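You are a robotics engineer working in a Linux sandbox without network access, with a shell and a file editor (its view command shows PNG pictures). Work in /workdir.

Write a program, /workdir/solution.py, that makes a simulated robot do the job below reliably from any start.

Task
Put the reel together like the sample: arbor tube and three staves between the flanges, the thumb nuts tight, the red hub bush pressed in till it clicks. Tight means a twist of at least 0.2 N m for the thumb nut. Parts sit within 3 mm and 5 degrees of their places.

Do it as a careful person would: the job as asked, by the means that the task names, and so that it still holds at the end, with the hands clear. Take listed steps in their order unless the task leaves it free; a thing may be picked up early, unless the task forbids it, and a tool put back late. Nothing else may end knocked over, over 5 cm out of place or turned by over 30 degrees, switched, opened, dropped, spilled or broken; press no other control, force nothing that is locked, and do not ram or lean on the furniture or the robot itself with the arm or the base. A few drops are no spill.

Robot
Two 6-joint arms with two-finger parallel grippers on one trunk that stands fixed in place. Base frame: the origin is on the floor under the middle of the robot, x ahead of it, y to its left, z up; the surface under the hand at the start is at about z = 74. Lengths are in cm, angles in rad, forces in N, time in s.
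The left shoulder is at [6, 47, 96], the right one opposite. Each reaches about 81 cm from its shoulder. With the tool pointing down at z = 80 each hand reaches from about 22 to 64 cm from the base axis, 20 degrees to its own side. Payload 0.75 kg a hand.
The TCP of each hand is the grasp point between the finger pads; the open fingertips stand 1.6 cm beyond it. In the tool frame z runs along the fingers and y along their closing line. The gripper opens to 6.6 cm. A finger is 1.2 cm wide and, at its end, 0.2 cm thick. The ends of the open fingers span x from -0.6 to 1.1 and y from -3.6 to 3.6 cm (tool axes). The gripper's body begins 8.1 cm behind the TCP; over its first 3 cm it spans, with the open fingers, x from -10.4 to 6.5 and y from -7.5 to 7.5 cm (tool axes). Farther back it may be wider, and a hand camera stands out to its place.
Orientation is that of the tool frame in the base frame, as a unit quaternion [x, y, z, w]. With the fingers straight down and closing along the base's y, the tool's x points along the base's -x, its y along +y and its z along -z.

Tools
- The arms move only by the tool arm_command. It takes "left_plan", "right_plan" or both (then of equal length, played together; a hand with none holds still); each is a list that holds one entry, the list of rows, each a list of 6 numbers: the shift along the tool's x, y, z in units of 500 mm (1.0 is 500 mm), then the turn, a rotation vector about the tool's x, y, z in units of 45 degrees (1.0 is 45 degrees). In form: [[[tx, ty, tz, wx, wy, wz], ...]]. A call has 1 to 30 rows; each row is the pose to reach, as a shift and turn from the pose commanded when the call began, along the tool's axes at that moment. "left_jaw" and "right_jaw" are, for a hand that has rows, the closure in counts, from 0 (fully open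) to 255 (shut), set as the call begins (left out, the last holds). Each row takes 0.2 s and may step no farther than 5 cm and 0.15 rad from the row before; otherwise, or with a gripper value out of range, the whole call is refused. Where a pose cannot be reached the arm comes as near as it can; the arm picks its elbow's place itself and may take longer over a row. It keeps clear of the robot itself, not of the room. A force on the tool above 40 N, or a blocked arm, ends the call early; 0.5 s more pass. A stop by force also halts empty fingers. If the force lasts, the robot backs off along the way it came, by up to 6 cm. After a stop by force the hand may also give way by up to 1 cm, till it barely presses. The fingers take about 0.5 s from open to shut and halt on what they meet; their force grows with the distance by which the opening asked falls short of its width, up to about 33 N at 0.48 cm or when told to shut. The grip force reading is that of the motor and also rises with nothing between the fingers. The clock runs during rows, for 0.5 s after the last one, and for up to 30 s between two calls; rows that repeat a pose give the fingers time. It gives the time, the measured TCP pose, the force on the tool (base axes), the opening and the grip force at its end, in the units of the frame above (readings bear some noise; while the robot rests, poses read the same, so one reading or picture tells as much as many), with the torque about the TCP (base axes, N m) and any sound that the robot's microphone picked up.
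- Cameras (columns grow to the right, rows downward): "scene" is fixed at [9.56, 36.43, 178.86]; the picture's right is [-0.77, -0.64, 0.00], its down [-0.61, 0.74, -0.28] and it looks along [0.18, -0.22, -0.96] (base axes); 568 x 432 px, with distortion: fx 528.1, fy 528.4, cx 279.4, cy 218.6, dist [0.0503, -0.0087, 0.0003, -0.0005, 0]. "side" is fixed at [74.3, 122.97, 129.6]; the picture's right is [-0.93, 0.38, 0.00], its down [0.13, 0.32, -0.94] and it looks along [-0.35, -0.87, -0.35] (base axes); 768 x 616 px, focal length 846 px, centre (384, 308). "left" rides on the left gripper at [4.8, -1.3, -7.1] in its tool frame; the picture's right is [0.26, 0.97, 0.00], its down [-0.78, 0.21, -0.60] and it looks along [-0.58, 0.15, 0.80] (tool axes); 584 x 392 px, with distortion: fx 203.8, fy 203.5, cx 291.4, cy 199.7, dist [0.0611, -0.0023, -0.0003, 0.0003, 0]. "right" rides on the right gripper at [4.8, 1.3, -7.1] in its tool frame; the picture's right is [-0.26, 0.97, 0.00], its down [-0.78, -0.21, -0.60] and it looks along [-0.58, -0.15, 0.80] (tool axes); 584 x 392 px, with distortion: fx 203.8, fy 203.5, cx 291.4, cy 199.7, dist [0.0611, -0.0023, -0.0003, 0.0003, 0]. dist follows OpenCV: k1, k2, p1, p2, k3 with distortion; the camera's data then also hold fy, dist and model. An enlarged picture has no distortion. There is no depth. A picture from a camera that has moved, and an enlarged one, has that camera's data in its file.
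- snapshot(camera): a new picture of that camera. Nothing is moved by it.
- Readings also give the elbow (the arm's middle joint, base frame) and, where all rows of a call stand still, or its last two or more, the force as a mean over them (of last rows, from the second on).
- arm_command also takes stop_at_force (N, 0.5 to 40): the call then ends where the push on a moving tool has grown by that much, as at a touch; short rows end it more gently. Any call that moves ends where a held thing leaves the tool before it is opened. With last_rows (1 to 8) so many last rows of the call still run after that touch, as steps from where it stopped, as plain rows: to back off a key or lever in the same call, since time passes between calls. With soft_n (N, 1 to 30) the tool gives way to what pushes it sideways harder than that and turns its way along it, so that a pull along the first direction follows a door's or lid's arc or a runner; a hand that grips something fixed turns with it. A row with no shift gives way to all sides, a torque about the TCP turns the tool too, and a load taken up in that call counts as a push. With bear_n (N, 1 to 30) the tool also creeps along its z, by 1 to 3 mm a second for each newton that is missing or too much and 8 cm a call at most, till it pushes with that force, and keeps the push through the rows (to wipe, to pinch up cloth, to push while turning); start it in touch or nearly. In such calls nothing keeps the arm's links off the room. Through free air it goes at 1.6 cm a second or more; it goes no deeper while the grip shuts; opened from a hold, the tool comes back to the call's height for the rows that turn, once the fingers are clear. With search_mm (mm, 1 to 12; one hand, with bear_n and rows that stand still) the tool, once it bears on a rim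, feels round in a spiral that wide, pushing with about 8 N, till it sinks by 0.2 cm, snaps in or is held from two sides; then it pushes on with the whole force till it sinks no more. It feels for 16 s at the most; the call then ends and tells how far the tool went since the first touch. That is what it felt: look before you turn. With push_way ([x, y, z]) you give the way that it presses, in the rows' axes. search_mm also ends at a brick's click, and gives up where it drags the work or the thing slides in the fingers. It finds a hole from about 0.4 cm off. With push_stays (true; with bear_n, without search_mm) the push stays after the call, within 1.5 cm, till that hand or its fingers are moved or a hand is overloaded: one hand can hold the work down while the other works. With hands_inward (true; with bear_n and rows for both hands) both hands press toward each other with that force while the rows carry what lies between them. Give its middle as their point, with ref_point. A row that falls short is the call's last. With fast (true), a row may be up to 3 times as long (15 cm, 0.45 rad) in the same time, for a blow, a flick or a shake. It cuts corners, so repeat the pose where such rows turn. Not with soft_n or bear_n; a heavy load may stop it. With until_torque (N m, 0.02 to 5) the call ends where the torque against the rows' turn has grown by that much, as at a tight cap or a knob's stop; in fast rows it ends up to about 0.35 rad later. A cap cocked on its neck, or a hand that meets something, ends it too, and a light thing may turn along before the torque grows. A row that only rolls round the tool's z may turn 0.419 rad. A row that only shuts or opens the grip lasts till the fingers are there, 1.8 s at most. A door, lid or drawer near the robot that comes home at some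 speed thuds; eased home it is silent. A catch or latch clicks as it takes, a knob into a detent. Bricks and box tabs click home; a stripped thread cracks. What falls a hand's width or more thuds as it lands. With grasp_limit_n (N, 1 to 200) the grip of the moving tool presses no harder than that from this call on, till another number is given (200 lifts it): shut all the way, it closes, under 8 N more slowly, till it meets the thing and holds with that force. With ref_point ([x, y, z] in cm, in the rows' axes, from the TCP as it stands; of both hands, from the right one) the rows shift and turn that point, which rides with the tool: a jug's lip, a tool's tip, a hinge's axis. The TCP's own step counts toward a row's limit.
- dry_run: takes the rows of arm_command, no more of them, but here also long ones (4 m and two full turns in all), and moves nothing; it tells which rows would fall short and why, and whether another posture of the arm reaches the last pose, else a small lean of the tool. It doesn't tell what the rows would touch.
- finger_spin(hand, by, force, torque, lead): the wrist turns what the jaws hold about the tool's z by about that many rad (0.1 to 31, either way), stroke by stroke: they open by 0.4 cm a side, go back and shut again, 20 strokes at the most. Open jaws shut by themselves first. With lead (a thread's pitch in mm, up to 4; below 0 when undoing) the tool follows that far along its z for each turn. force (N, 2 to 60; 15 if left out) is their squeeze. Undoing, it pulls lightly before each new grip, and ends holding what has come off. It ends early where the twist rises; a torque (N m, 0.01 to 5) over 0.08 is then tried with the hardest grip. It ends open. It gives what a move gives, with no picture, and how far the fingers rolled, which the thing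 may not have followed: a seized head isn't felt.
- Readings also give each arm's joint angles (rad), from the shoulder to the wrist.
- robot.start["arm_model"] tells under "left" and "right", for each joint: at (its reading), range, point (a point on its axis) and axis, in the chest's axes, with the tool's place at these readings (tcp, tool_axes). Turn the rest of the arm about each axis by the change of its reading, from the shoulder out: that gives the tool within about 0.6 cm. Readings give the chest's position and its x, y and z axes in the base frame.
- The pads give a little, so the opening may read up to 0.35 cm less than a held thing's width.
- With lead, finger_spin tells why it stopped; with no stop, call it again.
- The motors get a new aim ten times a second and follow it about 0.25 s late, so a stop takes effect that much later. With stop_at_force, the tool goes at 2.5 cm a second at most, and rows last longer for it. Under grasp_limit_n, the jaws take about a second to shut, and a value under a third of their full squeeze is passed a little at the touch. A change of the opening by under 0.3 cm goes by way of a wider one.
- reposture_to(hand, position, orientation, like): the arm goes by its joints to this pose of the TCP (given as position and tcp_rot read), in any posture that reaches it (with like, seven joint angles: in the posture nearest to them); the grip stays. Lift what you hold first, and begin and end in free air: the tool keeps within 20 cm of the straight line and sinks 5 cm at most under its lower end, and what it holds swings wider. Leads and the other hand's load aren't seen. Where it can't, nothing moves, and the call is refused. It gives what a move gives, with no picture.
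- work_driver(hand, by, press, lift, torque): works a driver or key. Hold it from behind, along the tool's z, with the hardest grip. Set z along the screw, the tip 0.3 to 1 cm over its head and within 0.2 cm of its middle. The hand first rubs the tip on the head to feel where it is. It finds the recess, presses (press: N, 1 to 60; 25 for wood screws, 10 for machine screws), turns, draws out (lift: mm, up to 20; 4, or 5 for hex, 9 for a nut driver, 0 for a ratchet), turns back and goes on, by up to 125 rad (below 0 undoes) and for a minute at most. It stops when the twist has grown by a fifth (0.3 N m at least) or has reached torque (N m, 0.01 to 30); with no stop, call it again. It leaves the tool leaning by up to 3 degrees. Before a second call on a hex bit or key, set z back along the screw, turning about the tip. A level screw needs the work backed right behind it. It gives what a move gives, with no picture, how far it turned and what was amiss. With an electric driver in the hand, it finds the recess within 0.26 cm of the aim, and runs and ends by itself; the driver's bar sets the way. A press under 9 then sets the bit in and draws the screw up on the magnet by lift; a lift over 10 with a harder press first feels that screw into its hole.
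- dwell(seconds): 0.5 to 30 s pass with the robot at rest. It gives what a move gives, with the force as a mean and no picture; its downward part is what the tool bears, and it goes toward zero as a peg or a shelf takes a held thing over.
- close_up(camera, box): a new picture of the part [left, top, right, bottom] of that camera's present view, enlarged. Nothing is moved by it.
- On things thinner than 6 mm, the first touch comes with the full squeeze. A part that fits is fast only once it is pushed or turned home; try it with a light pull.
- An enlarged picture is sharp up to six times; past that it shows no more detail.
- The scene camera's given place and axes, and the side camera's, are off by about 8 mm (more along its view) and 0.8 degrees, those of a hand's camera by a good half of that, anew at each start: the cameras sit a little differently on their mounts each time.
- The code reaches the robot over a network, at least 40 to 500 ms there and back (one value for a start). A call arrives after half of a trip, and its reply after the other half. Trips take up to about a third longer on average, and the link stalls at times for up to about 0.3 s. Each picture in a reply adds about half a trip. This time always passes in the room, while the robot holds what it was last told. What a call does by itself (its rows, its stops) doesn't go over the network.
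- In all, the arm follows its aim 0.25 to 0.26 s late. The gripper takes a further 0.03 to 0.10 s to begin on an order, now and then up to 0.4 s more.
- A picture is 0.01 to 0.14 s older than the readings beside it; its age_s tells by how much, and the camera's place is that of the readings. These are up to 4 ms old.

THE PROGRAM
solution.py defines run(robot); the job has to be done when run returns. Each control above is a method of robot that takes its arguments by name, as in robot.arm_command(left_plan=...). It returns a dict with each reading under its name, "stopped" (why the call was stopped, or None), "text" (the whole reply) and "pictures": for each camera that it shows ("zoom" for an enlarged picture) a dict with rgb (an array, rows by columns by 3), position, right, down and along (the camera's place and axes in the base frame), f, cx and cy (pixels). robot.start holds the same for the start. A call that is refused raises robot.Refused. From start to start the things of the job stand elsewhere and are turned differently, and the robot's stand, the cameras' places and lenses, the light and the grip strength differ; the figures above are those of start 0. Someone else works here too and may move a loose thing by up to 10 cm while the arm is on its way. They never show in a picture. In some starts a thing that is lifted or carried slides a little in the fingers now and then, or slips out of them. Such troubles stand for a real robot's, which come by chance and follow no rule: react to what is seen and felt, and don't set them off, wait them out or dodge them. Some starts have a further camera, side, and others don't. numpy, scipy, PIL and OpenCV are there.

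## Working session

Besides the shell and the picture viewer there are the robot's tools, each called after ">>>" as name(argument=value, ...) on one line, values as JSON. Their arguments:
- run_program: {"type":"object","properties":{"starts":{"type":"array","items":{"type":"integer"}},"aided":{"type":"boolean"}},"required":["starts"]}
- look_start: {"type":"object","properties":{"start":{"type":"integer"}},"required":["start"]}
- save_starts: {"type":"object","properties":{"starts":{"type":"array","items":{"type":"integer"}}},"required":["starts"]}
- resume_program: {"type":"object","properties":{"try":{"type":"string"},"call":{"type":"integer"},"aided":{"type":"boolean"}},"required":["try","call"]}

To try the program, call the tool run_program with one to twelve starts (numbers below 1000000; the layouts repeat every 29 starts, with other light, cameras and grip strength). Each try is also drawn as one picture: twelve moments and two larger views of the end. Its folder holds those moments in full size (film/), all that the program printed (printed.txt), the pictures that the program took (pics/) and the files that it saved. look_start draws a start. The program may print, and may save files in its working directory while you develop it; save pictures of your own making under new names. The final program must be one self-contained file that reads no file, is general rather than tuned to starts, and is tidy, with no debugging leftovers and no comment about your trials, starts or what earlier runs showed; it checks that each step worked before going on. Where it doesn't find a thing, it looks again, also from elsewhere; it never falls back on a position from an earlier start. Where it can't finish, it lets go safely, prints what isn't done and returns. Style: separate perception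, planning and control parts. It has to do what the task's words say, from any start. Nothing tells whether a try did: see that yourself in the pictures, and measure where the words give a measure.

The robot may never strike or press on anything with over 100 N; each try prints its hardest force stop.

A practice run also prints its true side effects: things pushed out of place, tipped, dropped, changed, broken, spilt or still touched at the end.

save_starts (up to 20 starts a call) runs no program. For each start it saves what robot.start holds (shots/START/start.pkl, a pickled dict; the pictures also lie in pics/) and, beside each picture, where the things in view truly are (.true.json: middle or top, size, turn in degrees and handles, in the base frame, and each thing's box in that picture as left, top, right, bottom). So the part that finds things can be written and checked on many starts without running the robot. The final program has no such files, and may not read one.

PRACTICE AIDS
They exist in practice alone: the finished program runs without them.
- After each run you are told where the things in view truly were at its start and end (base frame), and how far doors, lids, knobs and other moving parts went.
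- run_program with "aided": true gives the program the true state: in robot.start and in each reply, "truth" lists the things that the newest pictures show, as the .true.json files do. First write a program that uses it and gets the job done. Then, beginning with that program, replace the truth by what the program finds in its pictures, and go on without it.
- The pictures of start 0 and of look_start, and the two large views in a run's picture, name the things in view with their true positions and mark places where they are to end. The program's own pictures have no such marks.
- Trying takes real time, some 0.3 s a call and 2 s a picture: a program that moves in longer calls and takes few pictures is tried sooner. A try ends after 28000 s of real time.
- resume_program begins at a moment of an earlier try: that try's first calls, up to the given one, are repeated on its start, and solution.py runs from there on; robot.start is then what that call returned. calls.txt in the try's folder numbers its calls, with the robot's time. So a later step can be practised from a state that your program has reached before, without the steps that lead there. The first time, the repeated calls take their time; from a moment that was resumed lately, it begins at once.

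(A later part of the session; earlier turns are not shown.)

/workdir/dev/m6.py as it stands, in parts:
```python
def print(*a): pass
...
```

```bash
cd /workdir; ls runs/071_start370 runs/071_start370/film; grep -n -i "force\b.*limit\|passed its limit\|left the tool" runs/071_start370/calls.txt | cut -c1-250; head -3 runs/071_start370/calls.txt | cut -c1-250; ls runs/071_start370/pics | wc -l
```

```text
runs/071_start370:
calls.txt
film
film.png
pics
printed.txt
solution.py

runs/071_start370/film:
00_0s.png
01_43s.png
02_114s.png
03_158s.png
04_226s.png
05_353s.png
06_492s.png
07_776s.png
08_912s.png
09_1083s.png
10_1333s.png
11_1515s.png
1 0.8 s reposture_to
2 6.0 s arm_command
3 6.8 s reposture_to
394
```

View /workdir/runs/071_start370/film.png

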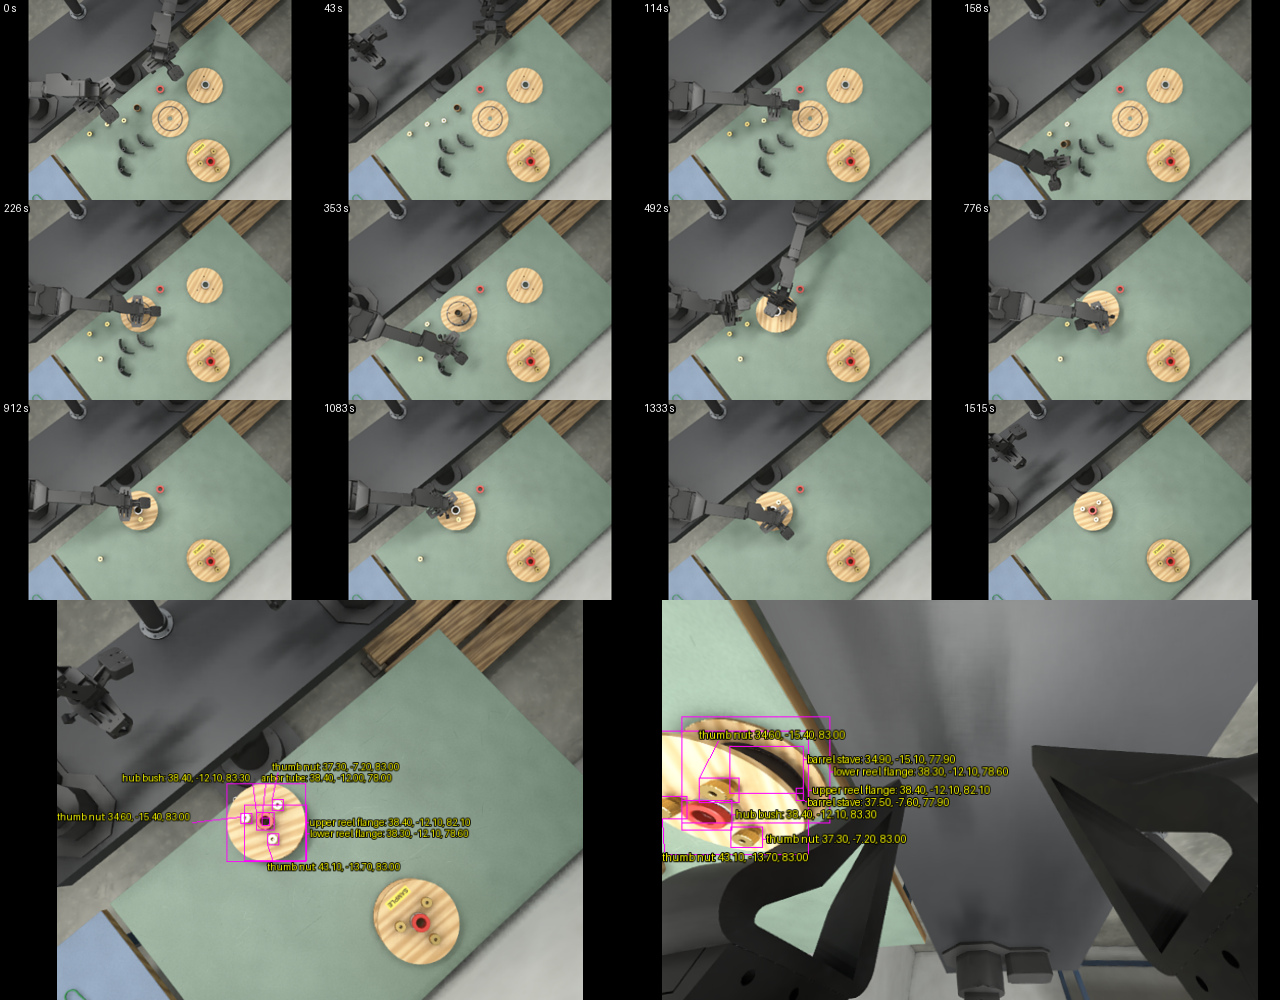

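```bash
cd /workdir && cat runs/071_start370/printed.txt; awk '$2>400 && $2<560' runs/071_start370/calls.txt | awk '{printf "%s:%s:%s ", $1,$2,substr($4,1,5)}'; echo; awk '$2>1330' runs/071_start370/calls.txt | awk '{printf "%s:%s:%s ", $1,$2,substr($4,1,5)}'; echo; ls runs/071_start370/pics | grep png | tr '\n' ' '; cat mont.py
```

```text
Trouble: a move stopped in row 11 (right hand): the held thing left the tool; the commanded pose is now the measured one
Trouble: the stave is not where it was
Trouble: a move stopped in row 3 (left hand): the held thing left the tool; the commanded pose is now the measured one
Trouble: a move stopped in row 8 (left hand): the force on the tool passed its limit at 40 N (the readings are from after the stop); the commanded pose is now the measured one
The reel is put together.
231:400.5:arm_c 232:400.6:close 233:402.0:arm_c 234:403.8:arm_c 235:405.6:arm_c 236:412.2:arm_c 237:416.4:arm_c 238:416.5:close 239:419.1:arm_c 240:420.2:arm_c 241:420.3:close 242:422.7:arm_c 243:423.9:arm_c 244:425.1:arm_c 245:426.3:arm_c 246:427.5:arm_c 247:428.7:arm_c 248:431.1:arm_c 249:431.1:close 250:436.4:arm_c 251:436.5:close 252:439.0:arm_c 253:440.8:arm_c 254:441.8:arm_c 255:443.2:arm_c 256:445.4:arm_c 257:452.0:arm_c 258:453.2:arm_c 259:453.3:close 260:459.0:arm_c 261:465.7:arm_c 262:468.9:arm_c 263:468.9:close 264:470.5:arm_c 265:472.1:arm_c 266:472.1:close 267:473.6:arm_c 268:474.8:arm_c 269:476.2:arm_c 270:478.0:arm_c 271:481.6:arm_c 272:481.7:close 273:490.0:arm_c 274:492.4:arm_c 275:492.5:close 276:494.2:arm_c 277:495.4:arm_c 278:496.7:arm_c 279:498.2:arm_c 280:499.0:repos 281:500.0:arm_c 282:501.4:arm_c 283:503.6:arm_c 284:508.8:arm_c 285:508.9:close 286:514.5:arm_c 287:514.6:close 288:514.8:close 289:515.1:close 290:515.4:close 291:515.7:close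 292:521.8:arm_c 293:521.9:close 294:523.5:arm_c 295:525.3:arm_c 296:525.4:close 297:526.9:arm_c 298:528.3:arm_c 299:530.1:arm_c 300:532.2:arm_c 301:533.0:repos 302:535.8:arm_c 303:535.9:close 304:538.0:arm_c 305:539.0:arm_c 306:540.2:arm_c 307:542.4:arm_c 308:547.4:arm_c 309:551.0:arm_c 310:551.1:close 311:556.5:arm_c 312:556.6:close 313:556.8:close 314:557.1:close 315:557.4:close 316:557.8:close 
686:1331.4:arm_c 687:1332.8:arm_c 688:1334.2:arm_c 689:1335.2:arm_c 690:1336.2:arm_c 691:1337.2:arm_c 692:1338.2:arm_c 693:1339.1:arm_c 694:1340.3:arm_c 695:1341.5:arm_c 696:1343.7:arm_c 697:1343.8:close 698:1351.0:arm_c 699:1351.1:close 700:1353.8:arm_c 701:1355.0:arm_c 702:1356.2:arm_c 703:1357.4:arm_c 704:1358.6:arm_c 705:1359.8:arm_c 706:1359.9:close 707:1362.7:arm_c 708:1363.8:arm_c 709:1363.9:close 710:1366.4:arm_c 711:1367.6:arm_c 712:1369.0:arm_c 713:1370.2:arm_c 714:1371.1:arm_c 715:1372.1:arm_c 716:1373.1:arm_c 717:1374.2:arm_c 718:1375.2:arm_c 719:1376.3:arm_c 720:1377.3:arm_c 721:1378.5:arm_c 722:1379.8:arm_c 723:1382.0:arm_c 724:1382.1:close 725:1389.9:arm_c 726:1390.0:close 727:1392.5:arm_c 728:1393.7:arm_c 729:1394.9:arm_c 730:1396.1:arm_c 731:1396.2:close 732:1398.9:arm_c 733:1400.1:arm_c 734:1400.2:close 735:1402.5:arm_c 736:1403.9:arm_c 737:1405.3:arm_c 738:1406.7:arm_c 739:1407.6:arm_c 740:1408.6:arm_c 741:1409.7:arm_c 742:1410.7:arm_c 743:1411.8:arm_c 744:1412.8:arm_c 745:1414.0:arm_c 746:1415.4:arm_c 747:1417.6:arm_c 748:1417.6:close 749:1424.5:arm_c 750:1430.1:arm_c 751:1430.2:close 752:1431.6:arm_c 753:1432.8:arm_c 754:1434.4:arm_c 755:1434.5:close 756:1435.8:arm_c 757:1437.0:arm_c 758:1438.4:arm_c 759:1440.2:arm_c 760:1444.4:arm_c 761:1444.5:close 762:1447.3:arm_c 763:1448.5:arm_c 764:1449.7:arm_c 765:1450.8:arm_c 766:1452.0:arm_c 767:1453.2:arm_c 768:1453.3:close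 769:1455.8:arm_c 770:1457.0:arm_c 771:1458.2:arm_c 772:1459.4:arm_c 773:1460.7:arm_c 774:1461.9:arm_c 775:1463.9:arm_c 776:1464.0:close 777:1467.0:arm_c 778:1467.0:close 779:1469.5:arm_c 780:1470.7:arm_c 781:1473.1:arm_c 782:1473.2:close 783:1476.0:arm_c 784:1477.3:arm_c 785:1478.9:arm_c 786:1481.1:arm_c 787:1486.1:arm_c 788:1489.5:arm_c 789:1489.6:close 790:1494.2:arm_c 791:1494.3:close 792:1497.3:arm_c 793:1498.5:arm_c 794:1500.7:arm_c 795:1501.8:arm_c 796:1503.2:arm_c 797:1504.4:arm_c 798:1506.7:arm_c 799:1509.7:arm_c 800:1509.8:close 801:1515.1:arm_c 
000_left.png 000_right.png 000_scene.png 000_side.png 007_zoom.png 008_zoom.png 012_zoom.png 014_zoom.png 015_zoom.png 018_zoom.png 020_zoom.png 024_zoom.png 026_zoom.png 029_zoom.png 031_zoom.png 037_zoom.png 039_zoom.png 040_zoom.png 043_zoom.png 045_zoom.png 049_zoom.png 051_zoom.png 054_zoom.png 056_zoom.png 059_zoom.png 060_zoom.png 061_zoom.png 062_zoom.png 063_zoom.png 064_zoom.png 065_zoom.png 066_zoom.png 067_zoom.png 068_zoom.png 069_zoom.png 070_zoom.png 071_zoom.png 075_zoom.png 078_zoom.png 085_zoom.png 091_zoom.png 094_zoom.png 097_zoom.png 103_zoom.png 109_zoom.png 112_zoom.png 116_zoom.png 123_zoom.png 125_zoom.png 129_zoom.png 140_zoom.png 143_zoom.png 152_zoom.png 159_zoom.png 161_zoom.png 165_zoom.png 174_zoom.png 176_zoom.png 180_zoom.png 183_zoom.png 190_zoom.png 193_zoom.png 196_zoom.png 207_zoom.png 208_zoom.png 209_zoom.png 210_zoom.png 211_zoom.png 212_zoom.png 213_zoom.png 214_zoom.png 215_zoom.png 217_zoom.png 219_zoom.png 225_zoom.png 226_zoom.png 227_zoom.png 228_zoom.png 229_zoom.png 230_zoom.png 231_zoom.png 232_zoom.png 233_zoom.png 234_zoom.png 236_zoom.png 240_zoom.png 246_zoom.png 249_zoom.png 252_zoom.png 255_zoom.png 262_zoom.png 265_zoom.png 268_zoom.png 274_zoom.png 278_zoom.png 286_zoom.png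 288_zoom.png 297_zoom.png 302_zoom.png 305_zoom.png 311_zoom.png 315_zoom.png 325_zoom.png 327_zoom.png 328_zoom.png 329_zoom.png 330_zoom.png 331_zoom.png 334_zoom.png 337_zoom.png 344_zoom.png 352_zoom.png 354_zoom.png 355_zoom.png 356_zoom.png 357_zoom.png 358_zoom.png 360_zoom.png 363_zoom.png 375_zoom.png 380_zoom.png 382_zoom.png 385_zoom.png 396_zoom.png 399_zoom.png 401_zoom.png 405_zoom.png 411_zoom.png 413_zoom.png 418_zoom.png 429_zoom.png 431_zoom.png 434_zoom.png 440_zoom.png 444_zoom.png 452_zoom.png 457_zoom.png 468_zoom.png 477_zoom.png 487_zoom.png 499_zoom.png 507_zoom.png 517_zoom.png 526_zoom.png 535_zoom.png 537_zoom.png 540_zoom.png 551_zoom.png 554_zoom.png 557_zoom.png 562_zoom.png 571_zoom.png 582_zoom.png 589_zoom.png 597_zoom.png 606_zoom.png 614_zoom.png 621_zoom.png 631_zoom.png 633_zoom.png 636_zoom.png 641_zoom.png 644_zoom.png 651_zoom.png 653_zoom.png 657_zoom.png 663_zoom.png 672_zoom.png 680_zoom.png 689_zoom.png 697_zoom.png 705_zoom.png 714_zoom.png 721_zoom.png 731_zoom.png 733_zoom.png 738_zoom.png 742_zoom.png 755_zoom.png 757_zoom.png 764_zoom.png 767_zoom.png 782_zoom.png 784_zoom.png 789_zoom.png 792_zoom.png 807_zoom.png 810_zoom.png 814_zoom.png 820_zoom.png 827_zoom.png 835_zoom.png 837_zoom.png 841_zoom.png 849_zoom.png 851_zoom.png 860_zoom.png import sys,cv2,numpy as np
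def mont(files,cols,out,scale=1.0):
    ims=[cv2.imread(f) if isinstance(f,str) else f for f in files]
    ims=[cv2.resize(i,None,fx=scale,fy=scale,interpolation=cv2.INTER_AREA if scale<1 else cv2.INTER_CUBIC) for i in ims]
    h=max(i.shape[0] for i in ims);w=max(i.shape[1] for i in ims)
    rows=(len(ims)+cols-1)//cols
    M=np.zeros((rows*h,cols*w,3),np.uint8)
    for k,i in enumerate(ims):
        M[k//cols*h:k//cols*h+i.shape[0],k%cols*w:k%cols*w+i.shape[1]]=i
        if isinstance(files[k],str): cv2.putText(M,files[k][-34:],(k%cols*w+4,k//cols*h+14),0,0.45,(0,255,255),1)
    cv2.imwrite(out,M)
if __name__=='__main__':
    mont(sys.argv[4:],int(sys.argv[1]),sys.argv[3],float(sys.argv[2]))
```

```bash
cd /workdir/runs/071_start370/pics && python /workdir/mont.py 4 0.6 /workdir/view/m370.png 305_zoom.png 311_zoom.png 315_zoom.png 325_zoom.png 327_zoom.png 328_zoom.png 334_zoom.png 337_zoom.png 344_zoom.png 352_zoom.png 354_zoom.png 360_zoom.png; cd /workdir; sed -n 225,503p src/i_job.py
```

```text
                bench.move_reel(arm.tool @ grip)
                self.release(arm, 1.6)
                bench.view_reel(self.cameras[arm].shoot(), doubt=3.0, twist=1.05)
                return
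        raise Trouble("the reel cannot be reached")

    def bring_reel(self):
        """Draws the reel to where both arms can work on it."""
        linkages = (self.right.linkage, self.left.linkage)
        for _ in range(4):
            if work_margin(*linkages, self.bench.reel.pose) > 0 and self.bench.from_edge(self.bench.reel.centre) > 5.8:
                return
            goal, blockers = plan_work_spot(self.bench, *linkages)
            say("work spot", goal[:2, 3], [p.shape.name for p in blockers])
            for part in blockers:
                self.set_aside(part, goal)
            self.drag_reel(goal)
        raise Trouble("the reel did not come within reach")

    def fetch(self, shape):
        """Picks up a loose part in a hold that suits its seat; those close to the reel go first, before it grows."""
        bench, arm = self.bench, self.arm_for(shape)
        for _ in range(5):
            parts = sorted((part for part in bench.of_shape(shape) if part.loose),
                           key=lambda part: (min(bench.from_reel(part), 6), norm(part.centre - arm.linkage.shoulder)))
            if not parts:
                raise Trouble(f"no loose {shape.name} is to be seen")
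            parts = [part for part in parts if bench.from_reel(part) < 2] or parts
            for part in parts:
                plan = plan_fitting(arm.linkage, bench, part, bench.reel.pose, bench.all_parts(part))
                if plan.hold and part.standing:
                    self.pick(arm, part, plan.hold)
                    return part
            self.set_aside(parts[0], bench.reel.pose)
        raise Trouble(f"there is no way to take the {shape.name} to the reel")

    def aim(self, part, seat, doubt=0.5, twist=0.0, slip=0.3):
        """Looks at the reel and at a held part; returns the tool's pose that would put the part on a seat.

        The upper flange hides the rods from the hand that holds it, so the other hand watches it.
        """
        if part.shape is UPPER:
            view_grip(self.watch_reel(), part, slip)
            return self.watched_reel @ seat @ inv(part.grip)
        picture = self.cameras[part.hand].shoot()
        part.pose = part.hand.tool @ part.grip
        reel = self.bench.view_reel(picture, doubt, twist, [part])
        if part.shape is TUBE:
            # The rim of the socket looks much like the tube's lower end.
            cover_edges(picture, LOWER, reel)
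        view_grip(picture, part, slip)
        return reel @ seat @ inv(part.grip)

    def watch_reel(self):
        """A picture of the whole reel, taken by the right hand from beside it."""
        arm, reel = self.right, self.bench.reel
        stance = watching_pose(arm.linkage, reel.pose)
        if norm(gap(stance, arm.tool)) > 3:
            arm.travel(stance, opening=FULL_OPENING)
        return self.cameras[arm].shoot(reel.centre + 5 * UP, 13)

    def choose_seat(self, part):
        """The free seat that a held part is easiest to bring to, turned to suit the hand."""
        bench, arm = self.bench, part.hand
        loose = [other for other in bench.parts if other.loose]
        places = [bench.reel.pose @ seat for seat in bench.free_seats(part.shape)]
        cost, place = best_stance(arm.linkage, part.shape, places, inv(part.grip), 0.0, arm.opening, loose)
        if cost == math.inf:
            raise Trouble(f"the {part.shape.name} cannot be brought to its seat")
        return inv(bench.reel.pose) @ place

    def insert(self, part, seat):
        """Takes a held part to a seat and starts it there; returns the tool's pose for the part at home."""
        arm, entry = part.hand, ENTRY[part.shape]
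        depth = 0.55 if part.shape is NUT else 0.8
        lower_end = part.shape.middle - seat[2, 2] * part.shape.middle
        arm.travel(raised(self.bench.reel.pose @ seat @ inv(part.grip), entry + 2.2))
        home = self.aim(part, seat, doubt=2.0, twist=0.1)
        arm.home_in(raised(home, entry + 0.8), 0.15, apply(part.grip, lower_end))
        drift = np.zeros(3)
        for attempt in range(10):
            probe = heading(2.4 * attempt) * 0.03 * max(attempt - 2, 0)
            home = shifted(self.aim(part, seat), probe - drift)
            arm.home_in(raised(home, entry + 0.35), 0.06, apply(part.grip, lower_end))
            say("over", arm.miss(raised(home, entry), apply(part.grip, lower_end)).round(2))
            arm.glide(raised(home, entry - depth), 0.2, free=False)
            say("down", arm.miss(raised(home, entry), apply(part.grip, lower_end)).round(2), arm.reading("wrist_force"))
            home = self.aim(part, seat)
            short = -arm.miss(home, apply(part.grip, lower_end))
            say("seen", part.shape.name, (short - UP * entry).round(2), gap(arm.tool, home)[3:].round(3))
            if short[2] < entry - 0.3 and norm(short[:2]) < 0.4 and tilt_of(arm.tool @ inv(home)) < max(
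                    SEAT_LEEWAY[part.shape].turn / 2, 0.06):
                return home
            # The soft arm strays a little on its way down, and much the same way each time.
            drift += np.clip(0.4 * (short - probe), -0.07, 0.07) * [1, 1, 0]
            arm.glide(raised(arm.tool, 0.9), 0.3)
        raise Trouble(f"the {part.shape.name} does not go in")

    def set_in(self, part, seat):
        """Lowers a held part onto its seat, lets go and checks how it sits."""
        arm = part.hand
        arm.sounds = ""
        home = self.insert(part, seat)
        if part.shape is STAVE:
            arm.glide(raised(home, 1.2), 0.4, free=False)
            home = self.aim(part, seat, slip=0.08)
            arm.glide(raised(home, 0.6), 0.3, free=False)
        arm.glide(raised(home, -0.3), 0.3, free=False)
        say("home", arm.miss(home, part.grip[:3, 3]).round(2), arm.reading("wrist_force"))
        self.release(arm, 0.9)
        self.inspect(part, seat)
        part.fast = part.shape is not BUSH or latched(arm.sounds)

    def inspect(self, part, seat, **doubts):
        """Checks from beside the reel that a part sits in its place."""
        self.use(self.right)
        self.bench.check_seat(self.watch_reel(), part, seat, **doubts)
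        if part not in self.bench.parts:
            raise Trouble(f"the {part.shape.name} is not on the reel")
        if part.seat is None:
            raise Misjudged(f"the {part.shape.name} sits askew")

    def centre_on(self, part, height, tolerance):
        """Brings the right hand's axis over a part on the reel, the fingertips a height over its seat."""
        arm = self.right
        reel = self.bench.view_reel(self.cameras[arm].shoot(), doubt=1.0)
        goal = tool_pose(apply(reel @ part.seat, UP * height), azimuth_of(arm.tool), held_at=TIPS)
        say("centre", arm.miss(goal, TIPS).round(2))
        arm.home_in(goal, tolerance, TIPS)

    def start_nut(self, nut, seat):
        arm = self.right
        arm.glide(raised(self.insert(nut, seat), 0.65), 0.2, free=False)
        nut.seat, nut.grip, arm.held = seat, None, None
        self.run_down(nut, 4)

    def run_down(self, nut, least):
        """Spins a nut down its rod till the twist rises, bearing down on it so that the reel does not turn along."""
        arm, snug = self.right, False
        for stroke in range(11):
            arm.press(0)
            arm.set_opening(3.6)
            arm.roll(-STROKE - arm.joints[5])
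            self.centre_on(nut, 1.0, 0.16)
            self.grip_nut()
            arm.press(6)
            snug = not arm.roll(STROKE - arm.joints[5], 0.2, until_torque=0.08) and stroke >= least
            say("stroke", arm.twist, arm.opening, arm.reading("wrist_force"))
            if snug:
                break
        self.release(arm, 0.9)
        if not snug:
            self.bench.parts.remove(nut)
            raise Trouble("the thumb nut does not run down")
        self.inspect(nut, nut.seat, doubt=4.0, twist=0.9)

    def tighten(self, nut):
        """Grips a nut deep in the fingers and turns it, bearing down so that the reel stays put."""
        arm, twists = self.right, []
        self.use(arm)
        toward = bearing(nut.centre - arm.linkage.shoulder)
        beside_hub = toward + wrap(bearing(nut.centre - self.bench.reel.centre) - toward, math.pi)
        arm.travel(tool_pose(apply(nut.pose, UP * 5.2), beside_hub + 0.35, held_at=TIPS), opening=3.6)
        for height in (3.8, 1.3, 0.4):
            self.centre_on(nut, height, 0.1)
        self.grip_nut()
        arm.press(8)
        while len(twists) < 9 and sum(twists[-2:]) < 2 * TIGHT + 0.08:
            arm.roll(0.12)
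            twists.append(arm.twist)
        say("TWISTS", twists, arm.opening)
        nut.fast = sum(sorted(twists)[-2:]) > 2 * TIGHT
        if max(twists) < 0.2:
            self.run_down(nut, 0)
        else:
            self.release(arm, 1.1)
            self.bench.view_reel(self.cameras[arm].shoot(), doubt=3.0, twist=0.8)

    def grip_nut(self):
        self.right.set_opening(0)
        if not 1.95 < self.right.opening < 2.8:
            raise Trouble("the fingers missed the thumb nut")

    def press_home(self, bush):
        """Bears down on the bush with the fingertips, harder and harder, till it clicks."""
        arm = self.right
        self.use(arm)
        toward = bearing(bush.centre - arm.linkage.shoulder)
        arm.travel(tool_pose(apply(bush.pose, UP * 6.0), toward, held_at=TIPS), opening=3.1)
        self.centre_on(bush, 4.0, 0.08)
        arm.sounds = ""
        arm.glide(raised(arm.tool, -1.8), 0.3, free=False)
        for force in (8, 14, 20, 26):
            arm.press(force)
            say("press", force, apply(arm.tool, TIPS).round(2), arm.reading("wrist_force"), arm.opening)
            if latched(arm.sounds):
                break
        self.release(arm, 0.0)
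        self.inspect(bush, bush.seat)
        bush.fast = latched(arm.sounds)

    def fit(self, shape):
        """Takes a loose part to the reel and puts it on."""
        part = self.fetch(shape)
        if shape is UPPER:
            self.watched_reel = self.bench.view_reel(self.watch_reel(), twist=0.5)
        put_on = self.start_nut if shape is NUT else self.set_in
        put_on(part, self.choose_seat(part))

    def open_steps(self):
        """What is still to be done, in order: a description, a method and its argument."""
        steps = []
        for shape in SEATS:
            steps += [(f"fit the {shape.name}", self.fit, shape)] * len(self.bench.free_seats(shape))
            for part in self.bench.seated(shape):
                if not part.fast:
                    steps.append((f"fasten the {shape.name}", self.fasten, part))
        return steps

    def fasten(self, part):
        """Makes a part fast that is already on its seat."""
        if part.shape is NUT:
            self.tighten(part)
        elif part.shape is BUSH:
            self.press_home(part)
        else:
            self.inspect(part, part.seat)
            part.fast = True

    def free_hands(self):
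        """Puts back what a hand still holds and draws the fingers off the work."""
        for arm in self.arms:
            if arm.held and arm.opening > 0.15:
                self.put_down(arm.held, arm.held.source)
            elif arm.held or arm.tool[2, 3] < CLEAR_HEIGHT + 1:
                self.release(arm, 1.0)

    def work(self):
        """Does the open steps in turn; after any trouble it frees the hands and takes stock."""
        in_vain, least = 0, math.inf
        while steps := self.open_steps():
            left = sum(1 + (action == self.fit) for _, action, _ in steps)
            in_vain, least = (0, left) if left < least else (in_vain + 1, least)
            if in_vain > PATIENCE:
                return
            checkpoint(self, f"{len(steps)} {self.shaken}")
            try:
                if self.shaken:
                    self.free_hands()
                if not self.calibrated:
                    self.prepare()
                elif self.shaken:
                    self.take_stock()
                self.shaken = False
                self.bring_reel()
                _, action, subject = self.open_steps()[0]
                action(subject)
                truth("lower", getattr(subject, "shape", subject).name.split()[-1])
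            except (Trouble, ValueError, self.robot.Refused) as trouble:
                say("TROUBLE", trouble)
                print(f"Trouble: {trouble}")
                self.shaken = not isinstance(trouble, Misjudged)

    def finish(self):
        """Leaves the hands empty and clear, and tells what is not done."""
        for action in (self.free_hands, self.free_hands, self.right.park, self.left.park):
            with contextlib.suppress(Trouble, ValueError, self.robot.Refused):
                action()
        undone = [description for description, _, _ in self.open_steps()]
        say("RESULT", undone)
        print(f"Not done: {', '.join(undone)}." if undone else "The reel is put together.")


def run(robot):
    job = Job(robot)
    try:
        job.work()
    finally:
        job.finish()
```

View /workdir/view/m370.png

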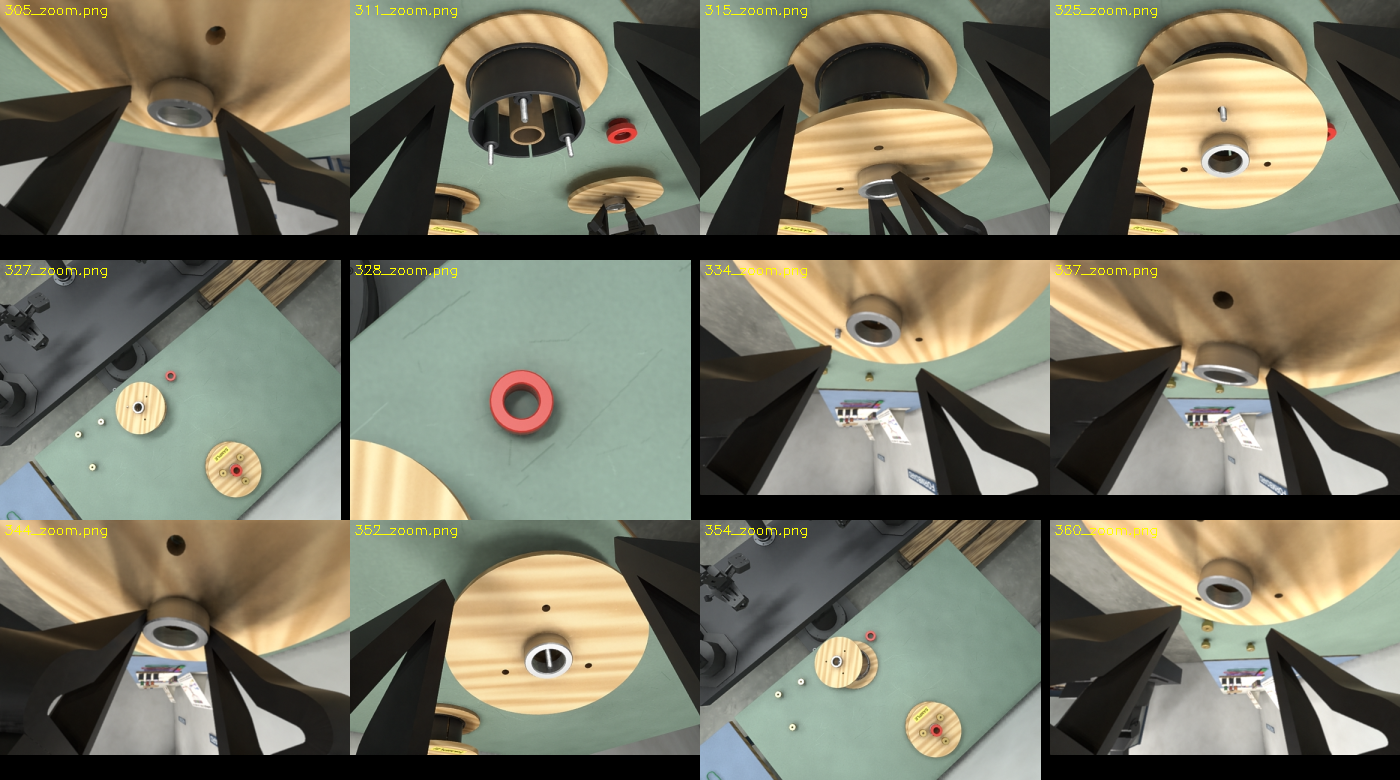

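```bash
cd /workdir && cmp solution.py runs/071_start370/solution.py && echo identical; grep -nEi "\bsay\(|\bshow\(|\bnote\(|checkpoint|truth|pickle|imwrite|\bopen\(|start [0-9]|trial|debug|TODO" solution.py; grep -nE "^import|^from" solution.py; python -c "import solution; print(callable(solution.run))"
```

```text
identical
621:    trials, first, middle = [], state(), link.value
626:            trials += [(score, shift, state()) for score, shift in best_shifts(active, radius, 2)]
628:    for _, shift, values in sorted(trials, key=lambda trial: -trial[0])[:starts] + [(0, np.zeros(2), first)]:
980:    trials = []
986:            trials.append((*best_shifts([sighting], radius, 1)[0], sighting))
988:    for _, shift, sighting in sorted(trials, key=lambda trial: -trial[0])[:3]:
5:import contextlib
6:import functools
7:import itertools
8:import math
9:from collections import namedtuple
11:import cv2
12:import numpy as np
13:from scipy.optimize import least_squares
14:from scipy.spatial.transform import Rotation
True
```

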